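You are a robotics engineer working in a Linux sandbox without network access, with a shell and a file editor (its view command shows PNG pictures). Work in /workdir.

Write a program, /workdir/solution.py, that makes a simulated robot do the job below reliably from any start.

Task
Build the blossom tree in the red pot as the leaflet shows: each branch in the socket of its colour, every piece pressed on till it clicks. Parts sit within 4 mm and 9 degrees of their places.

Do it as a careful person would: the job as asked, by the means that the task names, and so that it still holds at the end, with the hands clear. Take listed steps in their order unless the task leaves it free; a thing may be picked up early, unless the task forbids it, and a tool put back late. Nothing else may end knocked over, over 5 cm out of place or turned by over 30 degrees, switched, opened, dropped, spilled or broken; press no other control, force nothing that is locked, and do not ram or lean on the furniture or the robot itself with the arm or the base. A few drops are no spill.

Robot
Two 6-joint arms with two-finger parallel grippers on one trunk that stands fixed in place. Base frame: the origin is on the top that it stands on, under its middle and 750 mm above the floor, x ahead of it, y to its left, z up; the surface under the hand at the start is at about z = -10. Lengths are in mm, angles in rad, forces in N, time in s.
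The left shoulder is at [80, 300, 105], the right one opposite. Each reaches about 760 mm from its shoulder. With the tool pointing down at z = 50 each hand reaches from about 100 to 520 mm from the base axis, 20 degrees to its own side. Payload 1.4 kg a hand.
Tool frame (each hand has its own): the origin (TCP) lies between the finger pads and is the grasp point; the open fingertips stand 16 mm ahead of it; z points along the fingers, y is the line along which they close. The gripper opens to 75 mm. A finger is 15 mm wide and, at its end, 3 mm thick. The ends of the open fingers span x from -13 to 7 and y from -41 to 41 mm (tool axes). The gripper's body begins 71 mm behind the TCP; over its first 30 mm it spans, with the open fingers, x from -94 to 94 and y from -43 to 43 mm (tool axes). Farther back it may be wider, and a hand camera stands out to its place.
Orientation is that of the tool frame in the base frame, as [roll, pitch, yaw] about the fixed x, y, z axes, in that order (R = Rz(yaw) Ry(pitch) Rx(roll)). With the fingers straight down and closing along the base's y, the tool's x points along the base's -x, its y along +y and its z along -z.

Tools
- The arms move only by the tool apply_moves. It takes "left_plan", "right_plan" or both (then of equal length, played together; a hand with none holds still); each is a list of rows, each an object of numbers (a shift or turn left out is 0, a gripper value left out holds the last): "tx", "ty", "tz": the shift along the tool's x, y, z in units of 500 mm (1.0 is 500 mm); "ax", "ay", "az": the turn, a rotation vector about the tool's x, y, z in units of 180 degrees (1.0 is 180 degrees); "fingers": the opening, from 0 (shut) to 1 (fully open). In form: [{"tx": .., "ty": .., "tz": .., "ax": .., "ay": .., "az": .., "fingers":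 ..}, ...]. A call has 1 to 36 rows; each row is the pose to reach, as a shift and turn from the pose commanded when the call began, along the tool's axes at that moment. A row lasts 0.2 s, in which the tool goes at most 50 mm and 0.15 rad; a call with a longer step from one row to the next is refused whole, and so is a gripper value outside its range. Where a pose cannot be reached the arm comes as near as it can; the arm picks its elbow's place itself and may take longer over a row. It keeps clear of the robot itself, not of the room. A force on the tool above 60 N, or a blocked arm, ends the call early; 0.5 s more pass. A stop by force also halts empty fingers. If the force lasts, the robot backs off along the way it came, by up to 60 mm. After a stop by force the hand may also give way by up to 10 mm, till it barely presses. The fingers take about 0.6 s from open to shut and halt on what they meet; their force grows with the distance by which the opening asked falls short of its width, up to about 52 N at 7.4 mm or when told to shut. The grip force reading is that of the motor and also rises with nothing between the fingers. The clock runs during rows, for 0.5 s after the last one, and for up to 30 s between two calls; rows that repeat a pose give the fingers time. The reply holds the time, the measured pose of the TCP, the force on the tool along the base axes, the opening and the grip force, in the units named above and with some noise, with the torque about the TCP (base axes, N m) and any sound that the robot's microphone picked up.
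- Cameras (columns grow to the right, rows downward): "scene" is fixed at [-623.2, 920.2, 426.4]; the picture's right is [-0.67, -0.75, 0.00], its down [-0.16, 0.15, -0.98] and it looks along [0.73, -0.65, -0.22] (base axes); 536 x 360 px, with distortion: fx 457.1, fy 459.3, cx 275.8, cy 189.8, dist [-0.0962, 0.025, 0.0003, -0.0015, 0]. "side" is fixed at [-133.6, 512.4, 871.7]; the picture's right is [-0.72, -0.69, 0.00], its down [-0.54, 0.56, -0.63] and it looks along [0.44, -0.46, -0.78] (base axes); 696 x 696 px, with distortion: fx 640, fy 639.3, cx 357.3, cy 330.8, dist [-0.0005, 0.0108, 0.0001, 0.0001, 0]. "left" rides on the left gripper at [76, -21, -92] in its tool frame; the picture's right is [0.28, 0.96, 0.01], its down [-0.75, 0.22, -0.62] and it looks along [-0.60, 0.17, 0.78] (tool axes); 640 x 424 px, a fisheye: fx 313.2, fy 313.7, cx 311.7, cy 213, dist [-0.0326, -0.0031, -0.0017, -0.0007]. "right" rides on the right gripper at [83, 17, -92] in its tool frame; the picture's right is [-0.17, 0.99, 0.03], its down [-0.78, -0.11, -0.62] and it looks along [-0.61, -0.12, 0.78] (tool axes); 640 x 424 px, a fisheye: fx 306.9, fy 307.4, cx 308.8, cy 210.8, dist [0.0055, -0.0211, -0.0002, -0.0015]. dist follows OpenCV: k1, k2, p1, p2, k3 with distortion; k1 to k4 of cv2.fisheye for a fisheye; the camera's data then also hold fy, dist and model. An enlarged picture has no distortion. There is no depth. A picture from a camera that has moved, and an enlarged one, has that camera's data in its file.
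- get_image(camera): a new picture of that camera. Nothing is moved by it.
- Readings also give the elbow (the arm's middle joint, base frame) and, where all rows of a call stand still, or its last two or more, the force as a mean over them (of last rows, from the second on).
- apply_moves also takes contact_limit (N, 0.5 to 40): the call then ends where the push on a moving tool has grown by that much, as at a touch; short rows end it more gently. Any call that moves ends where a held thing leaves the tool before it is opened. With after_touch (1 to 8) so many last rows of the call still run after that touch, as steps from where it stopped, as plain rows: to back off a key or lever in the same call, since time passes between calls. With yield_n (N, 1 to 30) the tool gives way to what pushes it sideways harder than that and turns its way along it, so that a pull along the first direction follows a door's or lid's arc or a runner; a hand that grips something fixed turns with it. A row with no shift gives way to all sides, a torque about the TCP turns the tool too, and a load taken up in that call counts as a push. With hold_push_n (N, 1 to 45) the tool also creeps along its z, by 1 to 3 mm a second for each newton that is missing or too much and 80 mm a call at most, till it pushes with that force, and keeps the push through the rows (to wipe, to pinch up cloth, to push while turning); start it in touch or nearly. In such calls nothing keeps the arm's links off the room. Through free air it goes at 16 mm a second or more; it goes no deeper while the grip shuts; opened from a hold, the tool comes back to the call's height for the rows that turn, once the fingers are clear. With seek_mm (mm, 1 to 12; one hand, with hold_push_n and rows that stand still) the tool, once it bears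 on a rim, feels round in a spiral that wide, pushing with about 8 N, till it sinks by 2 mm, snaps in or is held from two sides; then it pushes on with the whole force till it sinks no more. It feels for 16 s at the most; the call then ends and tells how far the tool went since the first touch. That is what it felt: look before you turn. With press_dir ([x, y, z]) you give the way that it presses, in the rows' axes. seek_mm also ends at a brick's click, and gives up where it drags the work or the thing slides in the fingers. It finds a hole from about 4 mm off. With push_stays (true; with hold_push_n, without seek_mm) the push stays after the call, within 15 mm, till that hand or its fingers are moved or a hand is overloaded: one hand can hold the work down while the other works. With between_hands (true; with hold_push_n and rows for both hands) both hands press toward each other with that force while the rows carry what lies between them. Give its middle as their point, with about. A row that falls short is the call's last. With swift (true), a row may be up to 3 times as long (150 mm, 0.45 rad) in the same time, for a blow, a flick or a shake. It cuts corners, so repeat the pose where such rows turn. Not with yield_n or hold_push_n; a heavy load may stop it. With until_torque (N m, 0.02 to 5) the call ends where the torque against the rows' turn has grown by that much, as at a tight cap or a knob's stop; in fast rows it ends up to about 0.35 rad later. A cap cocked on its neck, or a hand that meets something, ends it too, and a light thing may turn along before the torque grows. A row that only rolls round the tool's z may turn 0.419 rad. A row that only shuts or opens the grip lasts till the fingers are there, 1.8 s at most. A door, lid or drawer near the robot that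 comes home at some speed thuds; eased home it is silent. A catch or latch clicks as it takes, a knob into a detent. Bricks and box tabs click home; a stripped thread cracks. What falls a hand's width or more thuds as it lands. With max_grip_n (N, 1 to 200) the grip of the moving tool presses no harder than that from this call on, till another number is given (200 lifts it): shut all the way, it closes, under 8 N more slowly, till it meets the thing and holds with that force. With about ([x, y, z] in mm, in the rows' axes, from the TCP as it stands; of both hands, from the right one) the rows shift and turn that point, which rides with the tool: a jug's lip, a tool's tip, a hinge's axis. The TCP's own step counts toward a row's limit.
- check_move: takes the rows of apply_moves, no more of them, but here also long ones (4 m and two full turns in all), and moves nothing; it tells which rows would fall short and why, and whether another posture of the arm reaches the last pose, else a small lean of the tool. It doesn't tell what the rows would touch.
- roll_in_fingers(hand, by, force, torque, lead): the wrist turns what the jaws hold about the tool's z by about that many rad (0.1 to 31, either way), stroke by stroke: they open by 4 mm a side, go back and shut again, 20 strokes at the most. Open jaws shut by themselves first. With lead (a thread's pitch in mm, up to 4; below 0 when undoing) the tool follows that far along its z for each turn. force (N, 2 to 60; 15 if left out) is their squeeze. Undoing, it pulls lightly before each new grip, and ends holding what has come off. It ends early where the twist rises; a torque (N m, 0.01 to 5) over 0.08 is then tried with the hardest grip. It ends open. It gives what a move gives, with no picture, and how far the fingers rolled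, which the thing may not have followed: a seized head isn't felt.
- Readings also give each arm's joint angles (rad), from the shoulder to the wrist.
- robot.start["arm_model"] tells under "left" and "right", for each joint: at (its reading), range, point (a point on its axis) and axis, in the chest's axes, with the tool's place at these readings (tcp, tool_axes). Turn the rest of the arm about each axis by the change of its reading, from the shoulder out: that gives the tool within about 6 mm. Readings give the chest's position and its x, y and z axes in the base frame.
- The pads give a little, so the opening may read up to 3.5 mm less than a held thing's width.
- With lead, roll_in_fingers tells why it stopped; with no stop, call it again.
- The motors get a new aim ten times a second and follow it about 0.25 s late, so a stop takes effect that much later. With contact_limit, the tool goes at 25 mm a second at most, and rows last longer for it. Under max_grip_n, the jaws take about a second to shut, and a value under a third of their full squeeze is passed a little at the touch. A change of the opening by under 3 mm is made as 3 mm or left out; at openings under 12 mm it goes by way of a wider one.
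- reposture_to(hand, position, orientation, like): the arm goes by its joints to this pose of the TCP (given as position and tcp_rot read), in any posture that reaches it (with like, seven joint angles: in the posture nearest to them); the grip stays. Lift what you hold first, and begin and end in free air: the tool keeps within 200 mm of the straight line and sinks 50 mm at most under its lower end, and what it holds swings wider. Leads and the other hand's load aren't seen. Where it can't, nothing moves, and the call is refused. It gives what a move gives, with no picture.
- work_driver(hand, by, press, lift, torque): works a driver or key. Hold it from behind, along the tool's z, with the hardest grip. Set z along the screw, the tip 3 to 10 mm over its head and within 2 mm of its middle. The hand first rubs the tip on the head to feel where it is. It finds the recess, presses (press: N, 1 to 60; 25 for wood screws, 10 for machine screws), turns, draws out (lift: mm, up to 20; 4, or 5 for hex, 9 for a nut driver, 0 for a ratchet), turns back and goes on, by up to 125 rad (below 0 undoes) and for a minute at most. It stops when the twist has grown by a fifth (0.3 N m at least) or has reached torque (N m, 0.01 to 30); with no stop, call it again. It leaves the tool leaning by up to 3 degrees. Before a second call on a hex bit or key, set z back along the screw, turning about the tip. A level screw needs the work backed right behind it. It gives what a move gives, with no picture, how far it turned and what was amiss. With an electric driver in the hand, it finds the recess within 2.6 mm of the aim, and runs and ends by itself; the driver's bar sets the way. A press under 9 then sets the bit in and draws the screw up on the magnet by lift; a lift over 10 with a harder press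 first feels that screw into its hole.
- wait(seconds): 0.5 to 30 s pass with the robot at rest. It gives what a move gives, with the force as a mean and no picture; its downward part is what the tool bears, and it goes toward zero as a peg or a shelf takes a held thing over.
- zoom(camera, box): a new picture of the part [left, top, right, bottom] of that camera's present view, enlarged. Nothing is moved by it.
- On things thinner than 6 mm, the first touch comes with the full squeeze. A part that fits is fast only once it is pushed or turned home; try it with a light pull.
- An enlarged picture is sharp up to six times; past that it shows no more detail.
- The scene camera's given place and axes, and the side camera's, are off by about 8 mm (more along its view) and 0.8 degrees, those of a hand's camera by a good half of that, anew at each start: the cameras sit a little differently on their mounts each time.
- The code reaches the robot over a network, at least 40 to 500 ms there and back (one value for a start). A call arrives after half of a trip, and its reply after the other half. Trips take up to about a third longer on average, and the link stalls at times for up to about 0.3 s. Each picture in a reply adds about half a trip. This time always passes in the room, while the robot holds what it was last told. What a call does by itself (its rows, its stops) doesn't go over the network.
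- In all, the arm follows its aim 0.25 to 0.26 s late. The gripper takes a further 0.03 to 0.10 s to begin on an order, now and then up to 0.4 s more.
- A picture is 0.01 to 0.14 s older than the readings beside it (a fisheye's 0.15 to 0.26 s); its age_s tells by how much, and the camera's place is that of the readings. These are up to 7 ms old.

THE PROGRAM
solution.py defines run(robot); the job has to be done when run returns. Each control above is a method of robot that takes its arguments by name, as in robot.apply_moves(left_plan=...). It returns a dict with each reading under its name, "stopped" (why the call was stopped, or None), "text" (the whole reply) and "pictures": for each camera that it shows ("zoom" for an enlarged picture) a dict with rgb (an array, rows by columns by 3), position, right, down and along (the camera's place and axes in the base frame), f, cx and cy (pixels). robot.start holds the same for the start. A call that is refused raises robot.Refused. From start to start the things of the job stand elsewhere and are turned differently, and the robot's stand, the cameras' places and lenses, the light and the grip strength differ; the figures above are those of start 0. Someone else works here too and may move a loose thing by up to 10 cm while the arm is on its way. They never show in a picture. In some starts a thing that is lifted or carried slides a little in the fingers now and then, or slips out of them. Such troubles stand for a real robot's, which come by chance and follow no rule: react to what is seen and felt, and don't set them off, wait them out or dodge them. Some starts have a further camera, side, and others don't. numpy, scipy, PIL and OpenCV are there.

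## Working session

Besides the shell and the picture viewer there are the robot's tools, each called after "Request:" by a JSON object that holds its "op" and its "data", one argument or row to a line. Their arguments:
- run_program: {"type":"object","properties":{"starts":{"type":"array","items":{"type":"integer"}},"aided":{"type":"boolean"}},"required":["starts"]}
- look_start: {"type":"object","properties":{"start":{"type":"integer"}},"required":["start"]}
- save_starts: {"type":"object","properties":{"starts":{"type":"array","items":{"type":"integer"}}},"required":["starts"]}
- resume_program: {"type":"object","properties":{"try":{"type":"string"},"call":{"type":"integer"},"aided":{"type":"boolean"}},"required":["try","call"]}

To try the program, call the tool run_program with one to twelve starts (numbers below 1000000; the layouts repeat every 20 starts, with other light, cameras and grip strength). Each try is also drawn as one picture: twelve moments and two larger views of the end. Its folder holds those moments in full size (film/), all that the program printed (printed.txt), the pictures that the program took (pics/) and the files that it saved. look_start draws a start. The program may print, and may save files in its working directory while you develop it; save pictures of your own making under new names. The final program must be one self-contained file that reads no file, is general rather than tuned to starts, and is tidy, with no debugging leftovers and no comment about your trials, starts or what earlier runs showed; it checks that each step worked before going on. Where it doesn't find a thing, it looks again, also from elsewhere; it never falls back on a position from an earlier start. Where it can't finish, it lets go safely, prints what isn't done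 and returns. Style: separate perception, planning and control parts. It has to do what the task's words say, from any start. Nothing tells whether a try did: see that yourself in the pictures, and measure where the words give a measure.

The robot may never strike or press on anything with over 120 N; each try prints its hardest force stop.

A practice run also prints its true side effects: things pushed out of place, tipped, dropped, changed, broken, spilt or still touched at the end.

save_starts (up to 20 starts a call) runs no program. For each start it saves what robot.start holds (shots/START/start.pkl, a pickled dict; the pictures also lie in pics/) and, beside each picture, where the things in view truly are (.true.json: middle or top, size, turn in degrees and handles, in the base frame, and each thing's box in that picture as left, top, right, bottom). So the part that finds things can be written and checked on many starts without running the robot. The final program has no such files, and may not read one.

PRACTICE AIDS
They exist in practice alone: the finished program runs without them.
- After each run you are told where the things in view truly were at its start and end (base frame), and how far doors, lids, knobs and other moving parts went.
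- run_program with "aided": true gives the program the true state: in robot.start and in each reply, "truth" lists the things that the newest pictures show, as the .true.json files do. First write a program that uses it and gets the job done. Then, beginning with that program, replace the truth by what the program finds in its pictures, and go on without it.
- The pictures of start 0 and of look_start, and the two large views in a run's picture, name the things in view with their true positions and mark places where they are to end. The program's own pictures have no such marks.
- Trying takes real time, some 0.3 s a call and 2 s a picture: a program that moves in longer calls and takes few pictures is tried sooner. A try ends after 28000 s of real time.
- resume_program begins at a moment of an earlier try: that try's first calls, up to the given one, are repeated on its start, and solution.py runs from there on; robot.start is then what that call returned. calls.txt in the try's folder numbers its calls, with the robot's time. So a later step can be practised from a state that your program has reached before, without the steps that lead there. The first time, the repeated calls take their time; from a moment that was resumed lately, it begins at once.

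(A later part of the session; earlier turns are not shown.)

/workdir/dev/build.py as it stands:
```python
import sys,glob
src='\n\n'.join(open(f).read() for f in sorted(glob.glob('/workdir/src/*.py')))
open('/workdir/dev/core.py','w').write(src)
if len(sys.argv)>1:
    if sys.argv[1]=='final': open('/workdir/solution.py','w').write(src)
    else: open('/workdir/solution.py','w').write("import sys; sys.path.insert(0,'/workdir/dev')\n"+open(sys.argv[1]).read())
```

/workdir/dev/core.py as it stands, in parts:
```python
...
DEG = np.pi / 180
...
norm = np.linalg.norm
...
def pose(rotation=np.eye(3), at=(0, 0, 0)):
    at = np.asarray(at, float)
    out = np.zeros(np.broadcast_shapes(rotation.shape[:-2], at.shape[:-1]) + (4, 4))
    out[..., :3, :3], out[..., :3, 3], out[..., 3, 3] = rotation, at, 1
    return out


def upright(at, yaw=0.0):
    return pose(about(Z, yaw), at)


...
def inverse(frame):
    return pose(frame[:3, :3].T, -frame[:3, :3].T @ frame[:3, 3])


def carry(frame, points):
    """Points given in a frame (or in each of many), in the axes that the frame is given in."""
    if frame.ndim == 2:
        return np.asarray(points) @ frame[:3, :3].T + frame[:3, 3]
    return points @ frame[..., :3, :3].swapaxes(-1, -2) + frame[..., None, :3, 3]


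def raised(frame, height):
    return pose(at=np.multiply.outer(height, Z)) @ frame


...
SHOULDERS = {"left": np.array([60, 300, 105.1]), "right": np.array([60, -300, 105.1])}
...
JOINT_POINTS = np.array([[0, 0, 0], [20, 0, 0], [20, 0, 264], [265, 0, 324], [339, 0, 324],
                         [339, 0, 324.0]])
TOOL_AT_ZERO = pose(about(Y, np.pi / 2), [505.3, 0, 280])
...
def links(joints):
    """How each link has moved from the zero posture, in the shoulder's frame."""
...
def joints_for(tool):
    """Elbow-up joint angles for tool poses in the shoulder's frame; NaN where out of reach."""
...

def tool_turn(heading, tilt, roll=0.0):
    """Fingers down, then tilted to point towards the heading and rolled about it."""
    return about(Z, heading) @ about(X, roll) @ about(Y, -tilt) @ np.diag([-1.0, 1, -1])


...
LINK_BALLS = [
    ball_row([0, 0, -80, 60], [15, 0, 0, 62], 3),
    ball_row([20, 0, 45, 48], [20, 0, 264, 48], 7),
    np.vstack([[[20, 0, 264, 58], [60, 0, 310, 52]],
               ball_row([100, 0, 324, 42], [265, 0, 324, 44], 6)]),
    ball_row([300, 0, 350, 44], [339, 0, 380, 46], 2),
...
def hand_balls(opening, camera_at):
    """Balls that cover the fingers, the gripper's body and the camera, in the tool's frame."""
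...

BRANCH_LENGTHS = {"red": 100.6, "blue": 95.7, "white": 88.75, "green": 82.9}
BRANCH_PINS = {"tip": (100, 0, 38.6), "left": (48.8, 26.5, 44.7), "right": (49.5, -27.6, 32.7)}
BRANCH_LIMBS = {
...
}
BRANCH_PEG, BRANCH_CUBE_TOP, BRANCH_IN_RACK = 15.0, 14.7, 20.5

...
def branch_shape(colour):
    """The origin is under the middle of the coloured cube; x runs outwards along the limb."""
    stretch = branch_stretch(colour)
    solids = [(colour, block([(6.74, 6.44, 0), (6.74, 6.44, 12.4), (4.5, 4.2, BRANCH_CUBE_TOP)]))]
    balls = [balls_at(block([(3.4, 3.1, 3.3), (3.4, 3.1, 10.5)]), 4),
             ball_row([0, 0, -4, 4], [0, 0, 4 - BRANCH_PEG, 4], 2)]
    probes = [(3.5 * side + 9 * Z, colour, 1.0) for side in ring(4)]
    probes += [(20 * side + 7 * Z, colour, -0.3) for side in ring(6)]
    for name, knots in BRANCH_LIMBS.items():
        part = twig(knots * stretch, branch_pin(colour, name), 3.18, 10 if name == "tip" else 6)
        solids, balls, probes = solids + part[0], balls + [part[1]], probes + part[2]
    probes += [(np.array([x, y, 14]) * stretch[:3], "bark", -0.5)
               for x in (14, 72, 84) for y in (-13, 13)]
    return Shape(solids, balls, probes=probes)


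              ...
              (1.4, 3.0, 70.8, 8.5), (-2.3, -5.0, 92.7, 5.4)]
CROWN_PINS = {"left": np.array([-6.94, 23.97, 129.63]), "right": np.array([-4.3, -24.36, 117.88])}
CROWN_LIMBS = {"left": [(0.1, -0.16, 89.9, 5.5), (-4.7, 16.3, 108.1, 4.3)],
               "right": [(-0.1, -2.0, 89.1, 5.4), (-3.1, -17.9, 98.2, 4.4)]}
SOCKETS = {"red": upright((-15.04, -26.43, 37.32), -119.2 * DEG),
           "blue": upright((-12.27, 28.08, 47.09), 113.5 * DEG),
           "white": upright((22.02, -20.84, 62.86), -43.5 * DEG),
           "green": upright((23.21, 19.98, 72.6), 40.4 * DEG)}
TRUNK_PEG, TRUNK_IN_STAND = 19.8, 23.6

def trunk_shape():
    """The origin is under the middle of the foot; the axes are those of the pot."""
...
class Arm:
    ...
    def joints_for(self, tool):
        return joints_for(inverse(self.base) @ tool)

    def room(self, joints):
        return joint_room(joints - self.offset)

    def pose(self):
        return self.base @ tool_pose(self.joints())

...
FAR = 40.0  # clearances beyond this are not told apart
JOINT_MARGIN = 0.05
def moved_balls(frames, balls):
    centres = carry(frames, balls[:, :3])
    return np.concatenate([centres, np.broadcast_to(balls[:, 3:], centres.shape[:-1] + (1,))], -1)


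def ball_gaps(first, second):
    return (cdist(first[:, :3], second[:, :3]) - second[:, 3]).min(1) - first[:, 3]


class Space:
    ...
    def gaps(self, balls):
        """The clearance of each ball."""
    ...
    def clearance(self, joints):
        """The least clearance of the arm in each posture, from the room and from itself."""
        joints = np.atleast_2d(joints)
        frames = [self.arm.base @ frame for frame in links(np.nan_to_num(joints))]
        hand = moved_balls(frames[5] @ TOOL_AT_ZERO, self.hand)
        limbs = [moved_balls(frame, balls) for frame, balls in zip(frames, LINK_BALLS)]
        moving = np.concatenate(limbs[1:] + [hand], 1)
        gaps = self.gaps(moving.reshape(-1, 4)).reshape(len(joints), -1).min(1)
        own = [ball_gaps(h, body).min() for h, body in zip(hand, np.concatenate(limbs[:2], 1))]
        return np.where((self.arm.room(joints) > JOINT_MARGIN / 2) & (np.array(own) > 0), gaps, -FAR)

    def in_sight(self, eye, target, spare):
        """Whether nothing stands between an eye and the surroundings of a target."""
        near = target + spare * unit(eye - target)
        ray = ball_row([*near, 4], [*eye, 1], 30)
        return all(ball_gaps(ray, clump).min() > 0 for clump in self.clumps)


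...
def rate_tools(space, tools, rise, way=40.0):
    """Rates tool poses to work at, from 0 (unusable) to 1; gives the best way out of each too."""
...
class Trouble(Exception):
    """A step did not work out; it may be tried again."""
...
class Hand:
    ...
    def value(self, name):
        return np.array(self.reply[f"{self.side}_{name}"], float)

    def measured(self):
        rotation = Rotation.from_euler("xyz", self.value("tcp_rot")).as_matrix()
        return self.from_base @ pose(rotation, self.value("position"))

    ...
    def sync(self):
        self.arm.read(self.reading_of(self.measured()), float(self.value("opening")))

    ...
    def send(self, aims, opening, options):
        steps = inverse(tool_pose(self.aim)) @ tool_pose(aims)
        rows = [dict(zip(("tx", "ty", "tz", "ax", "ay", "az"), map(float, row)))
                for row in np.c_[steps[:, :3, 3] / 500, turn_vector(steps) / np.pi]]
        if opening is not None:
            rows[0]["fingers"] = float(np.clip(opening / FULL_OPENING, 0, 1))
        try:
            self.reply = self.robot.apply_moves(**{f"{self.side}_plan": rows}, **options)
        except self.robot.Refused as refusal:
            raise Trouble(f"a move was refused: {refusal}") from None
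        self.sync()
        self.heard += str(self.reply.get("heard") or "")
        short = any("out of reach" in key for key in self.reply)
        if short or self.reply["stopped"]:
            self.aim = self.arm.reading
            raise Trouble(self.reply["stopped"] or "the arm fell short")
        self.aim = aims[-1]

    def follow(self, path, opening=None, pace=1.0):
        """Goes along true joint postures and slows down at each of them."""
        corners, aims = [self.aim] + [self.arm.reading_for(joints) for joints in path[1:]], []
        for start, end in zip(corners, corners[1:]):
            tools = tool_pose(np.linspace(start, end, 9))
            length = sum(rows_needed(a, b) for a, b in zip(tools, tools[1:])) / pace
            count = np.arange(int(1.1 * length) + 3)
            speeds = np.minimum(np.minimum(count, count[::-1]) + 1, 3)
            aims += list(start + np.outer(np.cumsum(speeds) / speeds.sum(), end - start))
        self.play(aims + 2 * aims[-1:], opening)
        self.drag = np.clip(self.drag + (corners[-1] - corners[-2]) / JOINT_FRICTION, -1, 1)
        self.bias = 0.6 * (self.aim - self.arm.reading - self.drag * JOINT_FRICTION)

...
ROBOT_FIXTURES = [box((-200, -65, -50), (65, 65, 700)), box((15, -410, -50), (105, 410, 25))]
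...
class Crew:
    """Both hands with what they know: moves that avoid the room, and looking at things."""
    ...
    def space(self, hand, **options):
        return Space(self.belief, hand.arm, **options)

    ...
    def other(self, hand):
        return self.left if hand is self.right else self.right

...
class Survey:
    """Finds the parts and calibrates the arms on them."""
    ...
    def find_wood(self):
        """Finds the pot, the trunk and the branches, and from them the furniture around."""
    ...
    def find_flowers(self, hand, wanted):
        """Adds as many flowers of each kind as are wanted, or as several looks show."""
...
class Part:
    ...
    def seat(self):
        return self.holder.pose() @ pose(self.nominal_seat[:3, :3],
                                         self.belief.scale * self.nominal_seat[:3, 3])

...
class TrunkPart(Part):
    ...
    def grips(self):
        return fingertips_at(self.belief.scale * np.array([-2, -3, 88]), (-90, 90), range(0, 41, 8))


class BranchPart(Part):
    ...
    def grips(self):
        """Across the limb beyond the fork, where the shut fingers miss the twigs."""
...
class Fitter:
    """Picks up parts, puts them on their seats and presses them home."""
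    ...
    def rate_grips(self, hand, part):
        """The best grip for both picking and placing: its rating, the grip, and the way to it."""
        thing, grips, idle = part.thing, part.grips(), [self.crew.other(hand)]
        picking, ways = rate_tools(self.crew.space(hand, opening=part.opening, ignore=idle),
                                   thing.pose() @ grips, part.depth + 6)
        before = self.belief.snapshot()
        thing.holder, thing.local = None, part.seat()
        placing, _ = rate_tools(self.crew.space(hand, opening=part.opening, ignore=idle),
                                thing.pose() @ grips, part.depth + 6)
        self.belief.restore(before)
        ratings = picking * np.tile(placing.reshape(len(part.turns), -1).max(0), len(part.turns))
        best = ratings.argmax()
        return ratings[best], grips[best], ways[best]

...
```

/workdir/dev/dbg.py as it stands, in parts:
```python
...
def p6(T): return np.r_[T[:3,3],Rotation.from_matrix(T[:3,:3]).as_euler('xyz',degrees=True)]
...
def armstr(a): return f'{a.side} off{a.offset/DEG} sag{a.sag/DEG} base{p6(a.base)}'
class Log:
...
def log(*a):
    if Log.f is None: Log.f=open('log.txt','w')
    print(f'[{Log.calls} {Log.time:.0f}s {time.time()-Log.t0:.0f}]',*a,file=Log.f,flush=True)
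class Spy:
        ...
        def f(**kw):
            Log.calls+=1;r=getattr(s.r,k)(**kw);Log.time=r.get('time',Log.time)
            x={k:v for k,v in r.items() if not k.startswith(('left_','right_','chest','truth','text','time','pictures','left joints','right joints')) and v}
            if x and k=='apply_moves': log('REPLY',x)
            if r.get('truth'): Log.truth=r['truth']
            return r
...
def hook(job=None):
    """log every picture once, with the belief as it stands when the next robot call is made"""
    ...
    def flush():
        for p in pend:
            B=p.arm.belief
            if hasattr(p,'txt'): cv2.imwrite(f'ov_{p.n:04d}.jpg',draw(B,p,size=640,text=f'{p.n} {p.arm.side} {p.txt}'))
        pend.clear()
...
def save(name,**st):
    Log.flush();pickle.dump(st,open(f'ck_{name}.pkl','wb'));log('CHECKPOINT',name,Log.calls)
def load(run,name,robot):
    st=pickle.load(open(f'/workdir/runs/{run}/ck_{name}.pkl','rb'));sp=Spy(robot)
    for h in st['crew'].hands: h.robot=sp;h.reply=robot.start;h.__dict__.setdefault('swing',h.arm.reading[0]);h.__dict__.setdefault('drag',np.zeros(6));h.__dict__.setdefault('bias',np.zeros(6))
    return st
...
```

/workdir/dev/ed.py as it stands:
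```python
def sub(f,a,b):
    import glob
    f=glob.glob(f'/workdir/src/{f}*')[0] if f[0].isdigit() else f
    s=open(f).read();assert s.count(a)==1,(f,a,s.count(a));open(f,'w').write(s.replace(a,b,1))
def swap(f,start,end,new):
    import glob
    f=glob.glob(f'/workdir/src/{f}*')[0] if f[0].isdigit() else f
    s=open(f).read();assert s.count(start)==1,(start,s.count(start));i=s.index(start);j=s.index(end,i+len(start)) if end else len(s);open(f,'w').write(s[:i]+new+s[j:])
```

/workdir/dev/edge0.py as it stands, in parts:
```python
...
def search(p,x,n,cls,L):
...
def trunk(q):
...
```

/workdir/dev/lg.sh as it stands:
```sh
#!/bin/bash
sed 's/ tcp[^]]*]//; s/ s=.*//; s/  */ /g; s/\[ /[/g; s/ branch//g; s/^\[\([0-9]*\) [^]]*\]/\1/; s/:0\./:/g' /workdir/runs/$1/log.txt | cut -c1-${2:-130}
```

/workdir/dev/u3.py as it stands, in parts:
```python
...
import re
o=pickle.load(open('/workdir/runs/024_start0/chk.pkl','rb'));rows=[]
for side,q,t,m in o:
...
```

View /workdir/start0/pics/000_side.png

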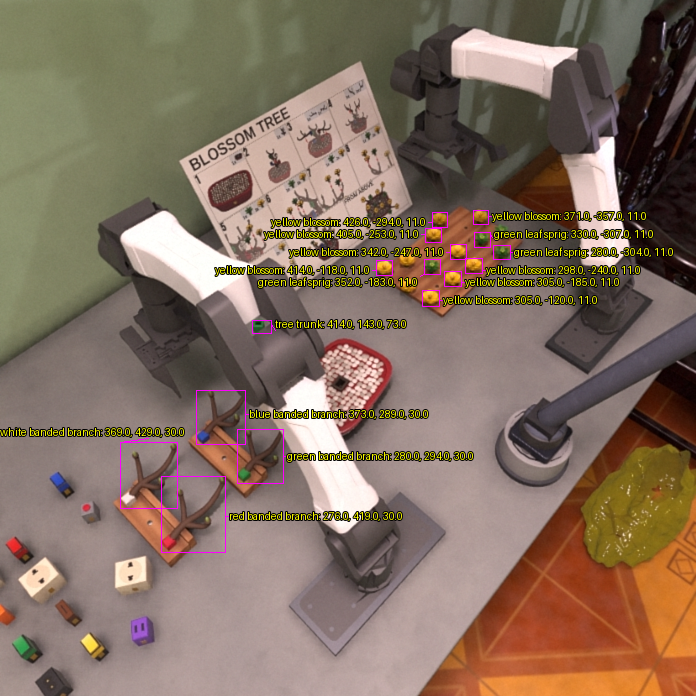

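```bash
cd /workdir/dev; cat > /tmp/p.py <<'EOF'
from ed import *
swap('20','SOCKETS = {"red"','TRUNK_PEG,','''SOCKETS = {"red": upright((-15.24, -26.48, 37.29), -119.75 * DEG),
           "blue": upright((-12.36, 27.96, 46.98), 113.7 * DEG),
           "white": upright((21.92, -20.87, 62.89), -43.5 * DEG),
           "green": upright((23.02, 19.88, 72.61), 40.0 * DEG)}
''')
sub('20','[-6.94, 23.97, 129.63]','[-7.24, 24.02, 129.56]');sub('20','[-4.3, -24.36, 117.88]','[-4.46, -24.5, 117.72]')
sub('20','(4.5, 4.2, BRANCH_CUBE_TOP)','(5.1, 4.45, BRANCH_CUBE_TOP)');sub('20','15.0, 14.7, 20.5','15.0, 14.4, 20.5')
sub('20','"red": 100.6','"red": 100.9');sub('20','(49.5, -27.6, 32.7)','(49.8, -27.6, 32.7)')
EOF
PYTHONPATH=. python3 /tmp/p.py; python3 build.py; ls ../runs/024_start0; cat > /tmp/q.py <<'EOF'
from dbg import *
out=pickle.load(open('/workdir/runs/024_start0/chk.pkl','rb'))
import collections,re
print(collections.Counter(re.sub(r'[\d.]+','N',o[2])[:230] for o in out).most_common(8))
rows=[]
for side,q,t,m in out:
    fr=[pose(at=SHOULDERS[side])@f for f in links(q)];hand=moved_balls(fr[5]@TOOL_AT_ZERO,hand_balls(75,m[:3,3]))
    limbs=[moved_balls(f,b) for f,b in zip(fr,LINK_BALLS)]
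    mid,half=ROBOT_FIXTURES[0];mv=np.vstack(limbs[1:]+[hand]);col=(norm(np.maximum(abs(carry(inverse(mid),mv[:,:3]))-half,0),axis=1)-mv[:,3]).min()
    rows.append((('every row' in t),ball_gaps(hand,limbs[0]).min(),ball_gaps(hand,limbs[1]).min(),col,ball_gaps(hand,limbs[2]).min(),bool(re.search(r'row 4|4 ',t))))
r=np.array(rows);bad=r[r[:,0]==0]
for th in ((45,22,42),(40,20,35),(50,25,45),(30,20,25)):
    ok=(r[:,1:4]>th).all(1);print(th,'refused but model ok',(ok&(r[:,0]==0)).sum(),'allowed but model no',(~ok&(r[:,0]==1)).sum(),'of',len(r),len(bad))
ok=(r[:,1:4]>(45,22,42)).all(1);print(r[ok&(r[:,0]==0)])
EOF
PYTHONPATH=. python3 /tmp/q.py
```

```text
calls.txt
chk.pkl
film
film.png
log.txt
pics
printed.txt
solution.pyTraceback (most recent call last):
  File "/tmp/q.py", line 1, in <module>
    from dbg import *
  File "/workdir/dev/dbg.py", line 1, in <module>
    from core import *
  File "/workdir/dev/core.py", line 6, in <module>
    import cv2
ModuleNotFoundError: No module named 'cv2'
```

```bash
cd /workdir/dev; echo $PYTHONPATH; cp /tmp/q.py q.py; python3 q.py
```

```text
[('every row is in reach', 451), ("left hand would fall short: row N (row N: the arm would meet the robot's body; short by N mm and N rad; no clear posture reaches the last pose from here; it does with the tool turned by [N, N, N] rad about the base axes)", 4), ("left hand would fall short: row N (row N: the arm would meet the robot's body; short by N mm and N rad; no clear posture reaches the last pose from here; it does with the tool turned by [-N, N, -N] rad about the base axes)", 3), ("left hand would fall short: row N (row N: the arm would meet the robot's body; short by N mm and N rad; no clear posture reaches the last pose from here)", 2), ("left hand would fall short: row N (row N: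 the arm would meet the robot's body; short by N mm and N rad; no clear posture reaches the last pose from here; it does with the tool turned by [N, N, -N] rad about the base axes)", 2), ("left hand would fall short: row N, N (row N: the arm would meet the robot's body; short by N mm and N rad; no clear posture reaches the last pose from here)", 2), ("left hand would fall short: row N, N (row N: the arm would meet the robot's body; short by N mm and N rad; no clear posture reaches the last pose from here; it does with the tool turned by [N, N, -N] rad about the base axes)", 2), ("left hand would fall short: row N (row N: the arm would meet the robot's body; short by N mm and N rad; another posture of the arm reaches the last pose)", 1)]
(45, 22, 42) refused but model ok 0 allowed but model no 183 of 470 19
(40, 20, 35) refused but model ok 1 allowed but model no 154 of 470 19
(50, 25, 45) refused but model ok 0 allowed but model no 193 of 470 19
(30, 20, 25) refused but model ok 1 allowed but model no 126 of 470 19
[]
```

```bash
cd /workdir/dev; cat >> q.py <<'EOF'
print(bad[:,1:].round())
good=r[r[:,0]==1]
for k in (1,2,3): print(k,np.sort(good[:,k])[:60:4].round())
EOF
python3 q.py | tail -23
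```

```text
[]
[[-33.  38.  86.  87.   1.]
 [ -7.  65. 163.  89.   1.]
 [ -3.  67. 170.  80.   1.]
 [ 67.  89. -34.  86.   1.]
 [-33.   2.  87.  88.   1.]
 [105. 146. -43.  84.   1.]
 [-48.  -8. 103.  90.   1.]
 [-54.  27. 125.  88.   1.]
 [ 17.  73.  40.  85.   1.]
 [-35.  13.  84.  90.   1.]
 [-35. -58. 129.  87.   1.]
 [-21.  19. 115.  79.   1.]
 [-42.  23. 114.  88.   1.]
 [-14.  14. 131.  88.   1.]
 [ 41. 100.  92.  88.   1.]
 [-29.  15. 134.  87.   1.]
 [-16.  38.  50.  76.   1.]
 [-26.  33.  49.  85.   1.]
 [130. 148. -23.  73.   1.]]
1 [-11.  -7.   4.  10.  15.  18.  23.  26.  34.  38.  42.  46.  50.  56.  61.]
2 [-12.  14.  19.  26.  33.  43.  45.  50.  56.  59.  61.  65.  68.  70.  74.]
3 [-46. -42. -24. -20. -20. -17. -15. -14. -12.  -9.  -8.  -4.  -2.   1.   3.]
```

```bash
cd /workdir/dev; cat >> q.py <<'EOF'
print('----')
for (side,q,t,m),x in zip(out,r):
    if x[0]==0 and x[1]>-10 and x[3]>0: print(x.round(),q,t[:150])
EOF
python3 q.py | sed -n '/----/,$p'; ./lg.sh 023_start0 250 | tail -12
```

```text
----
[  0.  -7.  65. 163.  89.   1.] [-0.37 -0.7   1.26  0.36 -0.19  0.33] left hand would fall short: row 4 (row 4: the arm would meet the robot's body; short by 39.0 mm and 0.122 rad; another posture of the arm reaches the 
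[  0.  -3.  67. 170.  80.   1.] [-0.04 -0.79  1.25  0.55 -0.53  0.73] left hand would fall short: row 3, 4 (row 3: the arm would meet the robot's body; short by 6.0 mm and 0.017 rad; another posture of the arm reaches th
[ 0. 17. 73. 40. 85.  1.] [-1.25 -0.53  1.29  0.6   0.13  1.33] left hand would fall short: row 4 (row 4: the arm would meet the robot's body; short by 31.0 mm and 0.262 rad; no clear posture reaches the last pose 
[  0.  41. 100.  92.  88.   1.] [-0.77 -0.72  1.39  0.14 -0.01 -0.45] left hand would fall short: row 4 (row 4: the arm would meet the robot's body; short by 35.0 mm and 0.122 rad; no clear posture reaches the last pose 
51 watch off[0.9 0.1 1.6 -0.6 -0.4 -0.6]
52 line e[0. 0.8 -0.1] l F[0 1 1] op0.0 g38 off[0.9 0.1 1.6 -0.6 -0.4 -0.6]
53 line e[0. 0.8 -0.1] l F[0 0 1] op0.0 g38 off[0.9 0.1 1.6 -0.6 -0.4 -0.6]
54 line e[0. 0.8 -0.1] l F[-1 0 1] op0.0 g38 off[0.9 0.1 1.6 -0.6 -0.4 -0.6]
55 line e[0.5 -0.4 -0.4] l F[-1 0 1] op0.0 g38 off[0.9 0.1 1.6 -0.6 -0.4 -0.6]
56 line e[0.3 -0.7 -0.3] l F[0 0 0] op0.0 g38 off[0.9 0.1 1.6 -0.6 -0.4 -0.6]
57 line e[0.2 -0.5 -0.5] l F[-2 0 0] op0.0 g38 off[0.9 0.1 1.6 -0.6 -0.4 -0.6]
58 line e[-0. -0.8 2.2] l F[0 0 4] op0.0 g38 off[0.9 0.1 1.6 -0.6 -0.4 -0.6]
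59 push [-2. 1. 11.] 0.0
60 push [-1. -1. 13.] 0.0
61 REPLY {'left hand out of reach, approached as far as the arm can': "row 12 (row 12: the arm would meet the robot's body; short by 15.0 mm and 0.07 rad)"}
61 TROUBLE in push_home the arm fell short
```

```bash
cd /workdir/dev; cat > q.py <<'EOF'
from dbg import *
import re
out=pickle.load(open('/workdir/runs/024_start0/chk.pkl','rb'))
F=[];y=[]
for side,q,t,m in out:
    S=SHOULDERS[side];fr=[pose(at=S)@f for f in links(q)];T=fr[5]@TOOL_AT_ZERO
    P=[carry(fr[i],JOINT_POINTS[i]) for i in range(6)]
    mov={'fore':(P[2]*.5+P[3]*.5,P[3]),'wr':(P[3],P[4]),'hand':(P[4],T[:3,3]),'h3':(P[3],T[:3,3]),'e4':(P[2]*.5+P[4]*.5,P[4]),'ax':(carry(T,[0,0,-166]),T[:3,3]),'ax2':(P[4],carry(T,[-44,0,0]))}
    fix={'bar':(S*[1,-1,1],S),'bar80':(S*[1,-1,1]+[20,0,0],S+[20,0,0]),'chest':([0,0,105],S),'chest2':([0,0,105],P[1]),'post':(S*[1,1,0],S),'post2':(P[1]*[1,1,0],P[1]),'upper':(P[1],P[1]*.5+.5*P[2]),'col':([0,0,0],[0,0,700])}
    F.append({(a,b):cdist(np.linspace(*mov[a],20),np.linspace(*fix[b],60)).min() for a in mov for b in fix});y.append(bool(re.search(r'short: row [\d, ]*4',t)))
y=np.array(y);print(y.sum())
res=[]
for k in F[0]:
    v=np.array([f[k] for f in F]);th=v[~y].min();res.append(((v[y]<th).sum(),k,th,''.join('x' if a<th else '.' for a in v[y])))
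for r in sorted(res)[::-1][:14]: print(r)
EOF
python3 q.py
```

```text
19
(np.int64(10), ('e4', 'upper'), np.float64(68.00652532810372), 'xxx...xxxx..x.x.x..')
(np.int64(9), ('wr', 'post'), np.float64(141.4017132354166), 'x.x...xxxx..x.x.x..')
(np.int64(8), ('wr', 'post2'), np.float64(127.61051681009441), 'x.x....xxx..x.x.x..')
(np.int64(8), ('e4', 'post2'), np.float64(113.03686909768439), 'xxx....xx...x.x.x..')
(np.int64(8), ('e4', 'post'), np.float64(120.03161446905749), 'xxx....xx...x.x.x..')
(np.int64(8), ('ax2', 'upper'), np.float64(111.67338129938702), 'x.....xxxxx.x...x..')
(np.int64(8), ('ax2', 'post2'), np.float64(111.67338129938702), 'x.....xxxxx.x...x..')
(np.int64(8), ('ax2', 'post'), np.float64(129.28910785279305), 'x.....xxxxx.x...x..')
(np.int64(7), ('wr', 'upper'), np.float64(120.76554425006634), 'x.x....xx...x.x.x..')
(np.int64(6), ('wr', 'chest2'), np.float64(74.84307237974784), 'x....x.xx...x...x..')
(np.int64(6), ('wr', 'chest'), np.float64(77.06239125989431), 'x....x.xx...x...x..')
(np.int64(6), ('e4', 'chest2'), np.float64(74.84307237974784), 'x....x.xx...x...x..')
(np.int64(6), ('e4', 'chest'), np.float64(77.06239125989431), 'x....x.xx...x...x..')
(np.int64(6), ('ax2', 'chest2'), np.float64(67.0719664086489), 'x....x.xx...x...x..')
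```

```bash
cd /workdir/dev; cat > q.py <<'EOF'
from ed import *
swap('40','''        own = [ball_gaps(h, body)''','    def in_sight','''        own = [ball_gaps(h, body).min() for h, body in zip(hand, np.concatenate(limbs[:2], 1))]
        allowed = (self.arm.room(joints) > JOINT_MARGIN / 2) & unfolded(joints - self.arm.offset)
        return np.where(allowed & (np.array(own) > 8), gaps, -FAR)

''')
sub('10','''def tool_turn(heading''','''def unfolded(joints):
    """Whether wrist and hand keep as far from the shoulder's post as the robot demands."""
    frames = links(np.nan_to_num(joints))
    balls = [(frames[3], [[265, 0, 324], [302, 0, 324], [339, 0, 324]], 143),
             (frames[5], [[395, 0, 324], [450, 0, 324], [505, 0, 324]], 131)]
    out = True
    for frame, points, radius in balls:
        points = carry(frame, np.array(points, float))
        nearest = np.clip(points[..., 2:], -105, 0) * Z
        out = out & (norm(points - nearest, axis=-1).min(-1) > radius)
    return out


def tool_turn(heading''')
swap('50','''            self.aim = self.arm.reading
''','''        self.aim = aims[-1]''','''            why = self.reply["stopped"] or "the arm fell short"
            self.take_aim_anew()
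            raise Trouble(why)
''')
sub('50','''    def follow(self''','''    def take_aim_anew(self):
        """Makes the commanded pose a known one again, after a move that did not run as told."""
        self.aim = joints_for(self.measured())
        try:
            self.reply = self.robot.reposture_to(hand=self.side,
                                                 position=self.value("position").tolist(),
                                                 orientation=self.value("tcp_rot").tolist())
        except self.robot.Refused:
            return
        self.sync()

    def follow(self''')
sub('70','[self.crew.other(hand)]\n        picking','[self.crew.other(hand).arm]\n        picking')
EOF
python3 q.py; python3 build.py; cat > g4.py <<'EOF'
from dbg import *
import sys
for n in (21,22,23,24,28,29,34,38):
    st=load(f'019_start{n}','wood',NoRobot);crew=st['crew'];B=crew.belief;L,R=crew.hands;pot,trunk,br=st['pot'],st['trunk'],st['br']
    B.fixtures.pop();trunk.shape=trunk_shape()
    for c in br: br[c].shape=branch_shape(c)
    F=Fitter(crew);parts=[TrunkPart('trunk',trunk,pot,np.eye(4))]+[BranchPart(c,br[c],trunk) for c in SOCKETS];o=''
    t0=time.time()
    for p in parts:
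        r,g,w=F.rate_grips(L,p);o+=f' {p.name[:5]} {r:.2f} n{len(p.grips())} {p6(g)[[0,3,4,5]].round().astype(int)}'
        s=p.seat();p.thing.holder=p.holder;p.thing.local=inverse(p.holder.pose())@s
    print(n,f'{B.scale:.2f} {time.time()-t0:.0f}s',o)
EOF
python3 g4.py
```

```text
21 1.01 2s  trunk 0.38 n12 [ -2 180  24  90] red b 0.05 n461 [ 63 180   3 177] blue  0.11 n451 [ 66 180   9   0] white 0.06 n428 [  62 -180   24 -177] green 0.08 n412 [ 47 180  30 176]
22 0.94 1s  trunk 0.71 n12 [ -2 180  24  90] red b 0.07 n450 [  65 -172    6 -179] blue  0.00 n433 [  52 -172    0  175] white 0.06 n409 [  57 -172    6 -179] green 0.05 n391 [ 44 180  30 176]
23 0.96 1s  trunk 0.52 n12 [ -2 180  24  90] red b 0.07 n457 [ 59 180  12  -3] blue  0.13 n441 [ 64 180  18   0] white 0.05 n420 [  60 -172   12 -175] green 0.08 n401 [ 45 180  30 176]
24 0.96 1s  trunk 0.65 n12 [ -2 180  24  90] red b 0.06 n454 [  66 -172    6 -179] blue  0.12 n439 [ 56 180  15  -4] white 0.06 n417 [  59 -180   21 -177] green 0.07 n396 [ 44 180  30 176]
28 0.95 1s  trunk 0.67 n12 [ -2 180  24  90] red b 0.07 n453 [ 58 180  12  -3] blue  0.13 n434 [ 58 180  30  -4] white 0.05 n415 [  58 -172    6 -179] green 0.05 n395 [ 44 180  30 176]
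29 0.98 1s  trunk 0.62 n12 [ -2 180  24  90] red b 0.05 n459 [ 60 180  12  -3] blue  0.13 n444 [ 65 180  18   0] white 0.05 n422 [  61 -172   12 -175] green 0.08 n404 [ 46 180  30 176]
34 1.01 1s  trunk 0.52 n12 [ -2 180  24  90] red b 0.06 n460 [ 62 180  12  -3] blue  0.13 n450 [ 62 180  33  -4] white 0.05 n428 [  61 -172    9 -178] green 0.08 n412 [ 47 180  30 176]
38 0.96 1s  trunk 0.61 n12 [ -2 180  24  90] red b 0.09 n457 [ 59 180  12  -3] blue  0.14 n441 [ 64 180  18   0] white 0.05 n421 [  61 -172    9 -176] green 0.03 n401 [ 45 180  30 176]
```

```bash
cd /workdir/dev; cat > g5.py <<'EOF'
from dbg import *
st=load(f'019_start22','wood',NoRobot);crew=st['crew'];B=crew.belief;L,R=crew.hands;pot,trunk,br=st['pot'],st['trunk'],st['br']
B.fixtures.pop();trunk.shape=trunk_shape()
for c in br: br[c].shape=branch_shape(c)
F=Fitter(crew);parts=[TrunkPart('trunk',trunk,pot,np.eye(4))]+[BranchPart(c,br[c],trunk) for c in SOCKETS];o=''
for p in parts[:2]:
    s=p.seat();p.thing.holder=p.holder;p.thing.local=inverse(p.holder.pose())@s
p=parts[2];g=p.grips();print(p6(p.thing.pose()),p6(p.seat()))
for nm_,T in (('pick',p.thing.pose()),('place',p.seat())):
    p.thing.local=T
    sp=crew.space(L,opening=17,ignore=[R.arm]);r,w=rate_tools(sp,T@g,21);q=L.arm.joints_for(T@g)
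    print(nm_,(r>0).sum(),r.max(),(L.arm.room(q)>.05).sum(),(unfolded(q-L.arm.offset)&(L.arm.room(q)>.05)).sum(), [tuple(p6(g[i])[[0,3,4,5]].round().astype(int).tolist()) for i in np.argsort(-r)[:8]])
    print(sorted(set(tuple(p6(g[i])[[4]].round().astype(int).tolist()+[int(abs(p6(g[i])[5])>90)]) for i in np.flatnonzero(r>0))))
EOF
python3 g5.py
```

```text
[312.3  347.74  14.44  -0.37   0.74 -82.14] [232.75 167.75  81.01   0.24   0.04 137.73]
pick 127 0.34426163033438795 418 418 [(59, 180, 21, -2), (57, 180, 24, -4), (56, 180, 21, -4), (57, 180, 27, -4), (60, 180, 24, -2), (63, 180, 21, 0), (62, 180, 18, 0), (56, 180, 18, -4)]
[(-9, 0), (-6, 0), (-3, 0), (0, 0), (0, 1), (3, 0), (3, 1), (6, 0), (6, 1), (9, 0), (9, 1), (12, 0), (12, 1), (15, 0), (15, 1), (18, 0), (18, 1), (21, 0), (21, 1), (24, 0), (24, 1), (27, 0), (27, 1), (30, 0), (30, 1), (33, 0), (33, 1), (36, 0), (39, 0)]
place 0 0.0 270 270 [(52, -172, 0, 175), (52, -172, 3, 175), (52, -172, 6, 176), (51, 180, 6, 175), (51, 172, 6, 174), (51, -172, 9, 176), (51, 180, 9, 175), (51, 172, 9, 174)]
[]
```

```bash
cd /workdir/dev; cat >> g5.py <<'EOF'
c=sp.clearance(q);room=np.minimum(L.arm.room(q),L.arm.room(L.arm.joints_for(raised(T@g,21))))
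for i in np.argsort(-c)[:14]: print(p6(g[i]).round(),round(c[i],1),round(room[i],2),q[i]-L.arm.offset)
EOF
python3 g5.py | tail -14
```

```text
[ 52.  -3.  21. 180.  -3.  -4.] 0.1 0.21 [-0.61 -0.19  0.53  1.24 -0.04  0.2 ]
[ 55.  -3.  21. 180.  -6.  -2.] -0.4 0.18 [-0.61 -0.15  0.51  1.27 -0.04  0.17]
[ 50.  -3.  21. 180.   0.  -5.] -0.5 0.24 [-0.62 -0.23  0.55  1.21 -0.05  0.22]
[  50.   -4.   21. -172.    3.   -5.] -0.7 0.24 [-0.49 -0.24  0.56  1.21 -0.2   0.34]
[  52.   -4.   21. -172.   -3.   -4.] -1.3 0.19 [-0.51 -0.16  0.51  1.26 -0.17  0.31]
[  49.   -4.   21. -172.    0.   -5.] -1.3 0.22 [-0.51 -0.19  0.53  1.24 -0.19  0.33]
[ 49.  -3.  21. 180.  -3.  -5.] -1.4 0.22 [-0.62 -0.18  0.52  1.24 -0.04  0.21]
[ 55.  -2.  21. 172.  -6.  -1.] -1.7 0.19 [-0.72 -0.16  0.53  1.26  0.09  0.05]
[  53.   -4.   21. -172.   -0.   -4.] -1.9 0.21 [-0.5  -0.2   0.54  1.24 -0.19  0.32]
[  49.   -4.   21. -172.   -3.   -5.] -2.0 0.19 [-0.52 -0.14  0.5   1.26 -0.17  0.33]
[ 52.  -3.  21. 180.  -6.  -4.] -2.4 0.18 [-0.62 -0.14  0.51  1.27 -0.04  0.19]
[  55.   -5.   21. -172.   -6.   -3.] -3.1 0.16 [-0.51 -0.12  0.5   1.29 -0.16  0.29]
[  56.   -5.   21. -172.   -3.   -2.] -3.1 0.18 [-0.5  -0.17  0.52  1.27 -0.17  0.29]
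[  52.   -4.   21. -172.   -6.   -4.] -3.1 0.16 [-0.52 -0.11  0.49  1.29 -0.16  0.31]
```

```bash
cd /workdir/dev; cat >> g5.py <<'EOF'
print('==')
for i in np.flatnonzero(L.arm.room(q)>.05):
    a=p6(g[i])
    if abs(a[3])<179 or round(a[4])%6 or not 52<a[0]<60: continue
    fr=[L.arm.base@f for f in links(q[i])];hand=moved_balls(fr[5]@TOOL_AT_ZERO,sp.hand);limbs=[moved_balls(f,b) for f,b in zip(fr,LINK_BALLS)]
    gh=sp.gaps(hand);print(a.round(),'room %.2f'%room[i],'hand %.1f'%gh.min(),sp.hand[gh.argmin()].round(),hand[gh.argmin()].round(),'own',ball_gaps(hand,limbs[0]).min().round(),ball_gaps(hand,limbs[1]).min().round())
EOF
python3 g5.py | sed -n '/==/,$p'
```

```text
==
[ 52.  -3.  21. 180.  18.  -5.] room 0.42 hand 1.1 [-6. 10. 12.  2.] [210. 205.  93.   2.] own -4.0 -9.0
[ 53.  -3.  21. 180.  24.  -5.] room 0.47 hand 1.5 [-6. 10. 12.  2.] [210. 205.  94.   2.] own -18.0 -16.0
[ 54.  -3.  21. 180.  30.  -5.] room 0.52 hand 1.6 [-4. 10. 14.  2.] [209. 205.  91.   2.] own -32.0 -21.0
[ 55.  -3.  20. 180.  36.  -5.] room 0.56 hand 1.6 [-4. 10. 14.  2.] [209. 205.  92.   2.] own -46.0 -23.0
[ 53.  -3.  21. 180.   0.  -4.] room 0.24 hand 0.7 [-16. -11.  -1.   3.] [198. 187. 103.   3.] own 37.0 7.0
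[ 54.  -3.  21. 180.   6.  -4.] room 0.30 hand 1.3 [-68.  20. -60.  13.] [252. 177. 169.  13.] own 23.0 2.0
[ 55.  -3.  21. 180.  12.  -4.] room 0.36 hand 2.8 [-9. 11.  8.  2.] [209. 207.  96.   2.] own 9.0 -2.0
[ 56.  -3.  21. 180.  18.  -4.] room 0.41 hand 3.2 [-12.  12.  -7.   4.] [209. 209. 113.   4.] own -5.0 -11.0
[ 57.  -3.  21. 180.  24.  -4.] room 0.46 hand 3.4 [ -6. -10.  12.   2.] [193. 194.  94.   2.] own -20.0 -19.0
[ 57.  -3.  21. 180.  30.  -4.] room 0.51 hand 3.5 [ -6. -10.  12.   2.] [193. 194.  95.   2.] own -34.0 -24.0
[ 58.  -3.  20. 180.  36.  -4.] room 0.56 hand 3.6 [ -4. -10.  14.   2.] [193. 194.  92.   2.] own -48.0 -26.0
[ 54.  -3.  21. 180. -12.  -2.] room 0.12 hand -7.2 [-44.  11. -86.  20.] [246. 173. 177.  20.] own 62.0 11.0
[ 55.  -3.  21. 180.  -6.  -2.] room 0.18 hand -0.4 [-44.  11. -86.  20.] [240. 179. 183.  20.] own 49.0 9.0
[ 56.  -3.  21. 180.   0.  -2.] room 0.24 hand 1.9 [-10.  14. -22.   7.] [210. 212. 124.   7.] own 36.0 5.0
[ 57.  -3.  22. 180.   6.  -2.] room 0.29 hand 2.4 [-12.  12.  -7.   4.] [209. 209. 111.   4.] own 22.0 -1.0
[ 58.  -4.  22. 180.  12.  -2.] room 0.35 hand 2.6 [-16.  13. -14.   5.] [210. 210. 120.   5.] own 8.0 -4.0
[ 59.  -4.  21. 180.  18.  -2.] room 0.40 hand 3.2 [-16.  13. -14.   5.] [208. 212. 121.   5.] own -6.0 -14.0
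[ 60.  -4.  21. 180.  24.  -2.] room 0.46 hand 3.4 [  5. -11.   8.   2.] [183. 204.  93.   2.] own -21.0 -22.0
[ 58.  -4.  21. 180. -12.   0.] room 0.12 hand -6.6 [-44. -11. -86.  20.] [231. 161. 177.  20.] own 61.0 9.0
[ 59.  -4.  22. 180.  -6.   0.] room 0.18 hand 1.0 [-10.  14. -22.   7.] [210. 213. 123.   7.] own 48.0 7.0
[ 60.  -4.  22. 180.   0.   0.] room 0.23 hand 1.9 [-16.  13. -14.   5.] [212. 209. 117.   5.] own 34.0 3.0
```

```bash
cd /workdir/dev; cat > e1.py <<'EOF'
from dbg import *
def run(robot):
    hook();crew=Crew(Spy(robot));S=Survey(crew);B=crew.belief
    try:
        pot,trunk,br=S.find_wood()
        fl=S.find_flowers(crew.right,dict(blossom=10,sprig=4))
    except Trouble as t: print(t);Log.flush();return
    for a in B.arms: log(armstr(a),a.gains)
    for t in B.things: log('THING',t.name,p6(t.pose()),(t.pose()[2,3]-B.table)/B.scale,p6(inverse(trunk.pose())@t.pose()))
    print(len(fl))
    save('wood',crew=crew,pot=pot,trunk=trunk,br=br,fl=fl)
EOF
python3 build.py e1.py; df -h /workdir | tail -1; du -sh ../runs
```

```text
/dev/vda        252G  2.8G   79G   4% /
1.3G	../runs
```

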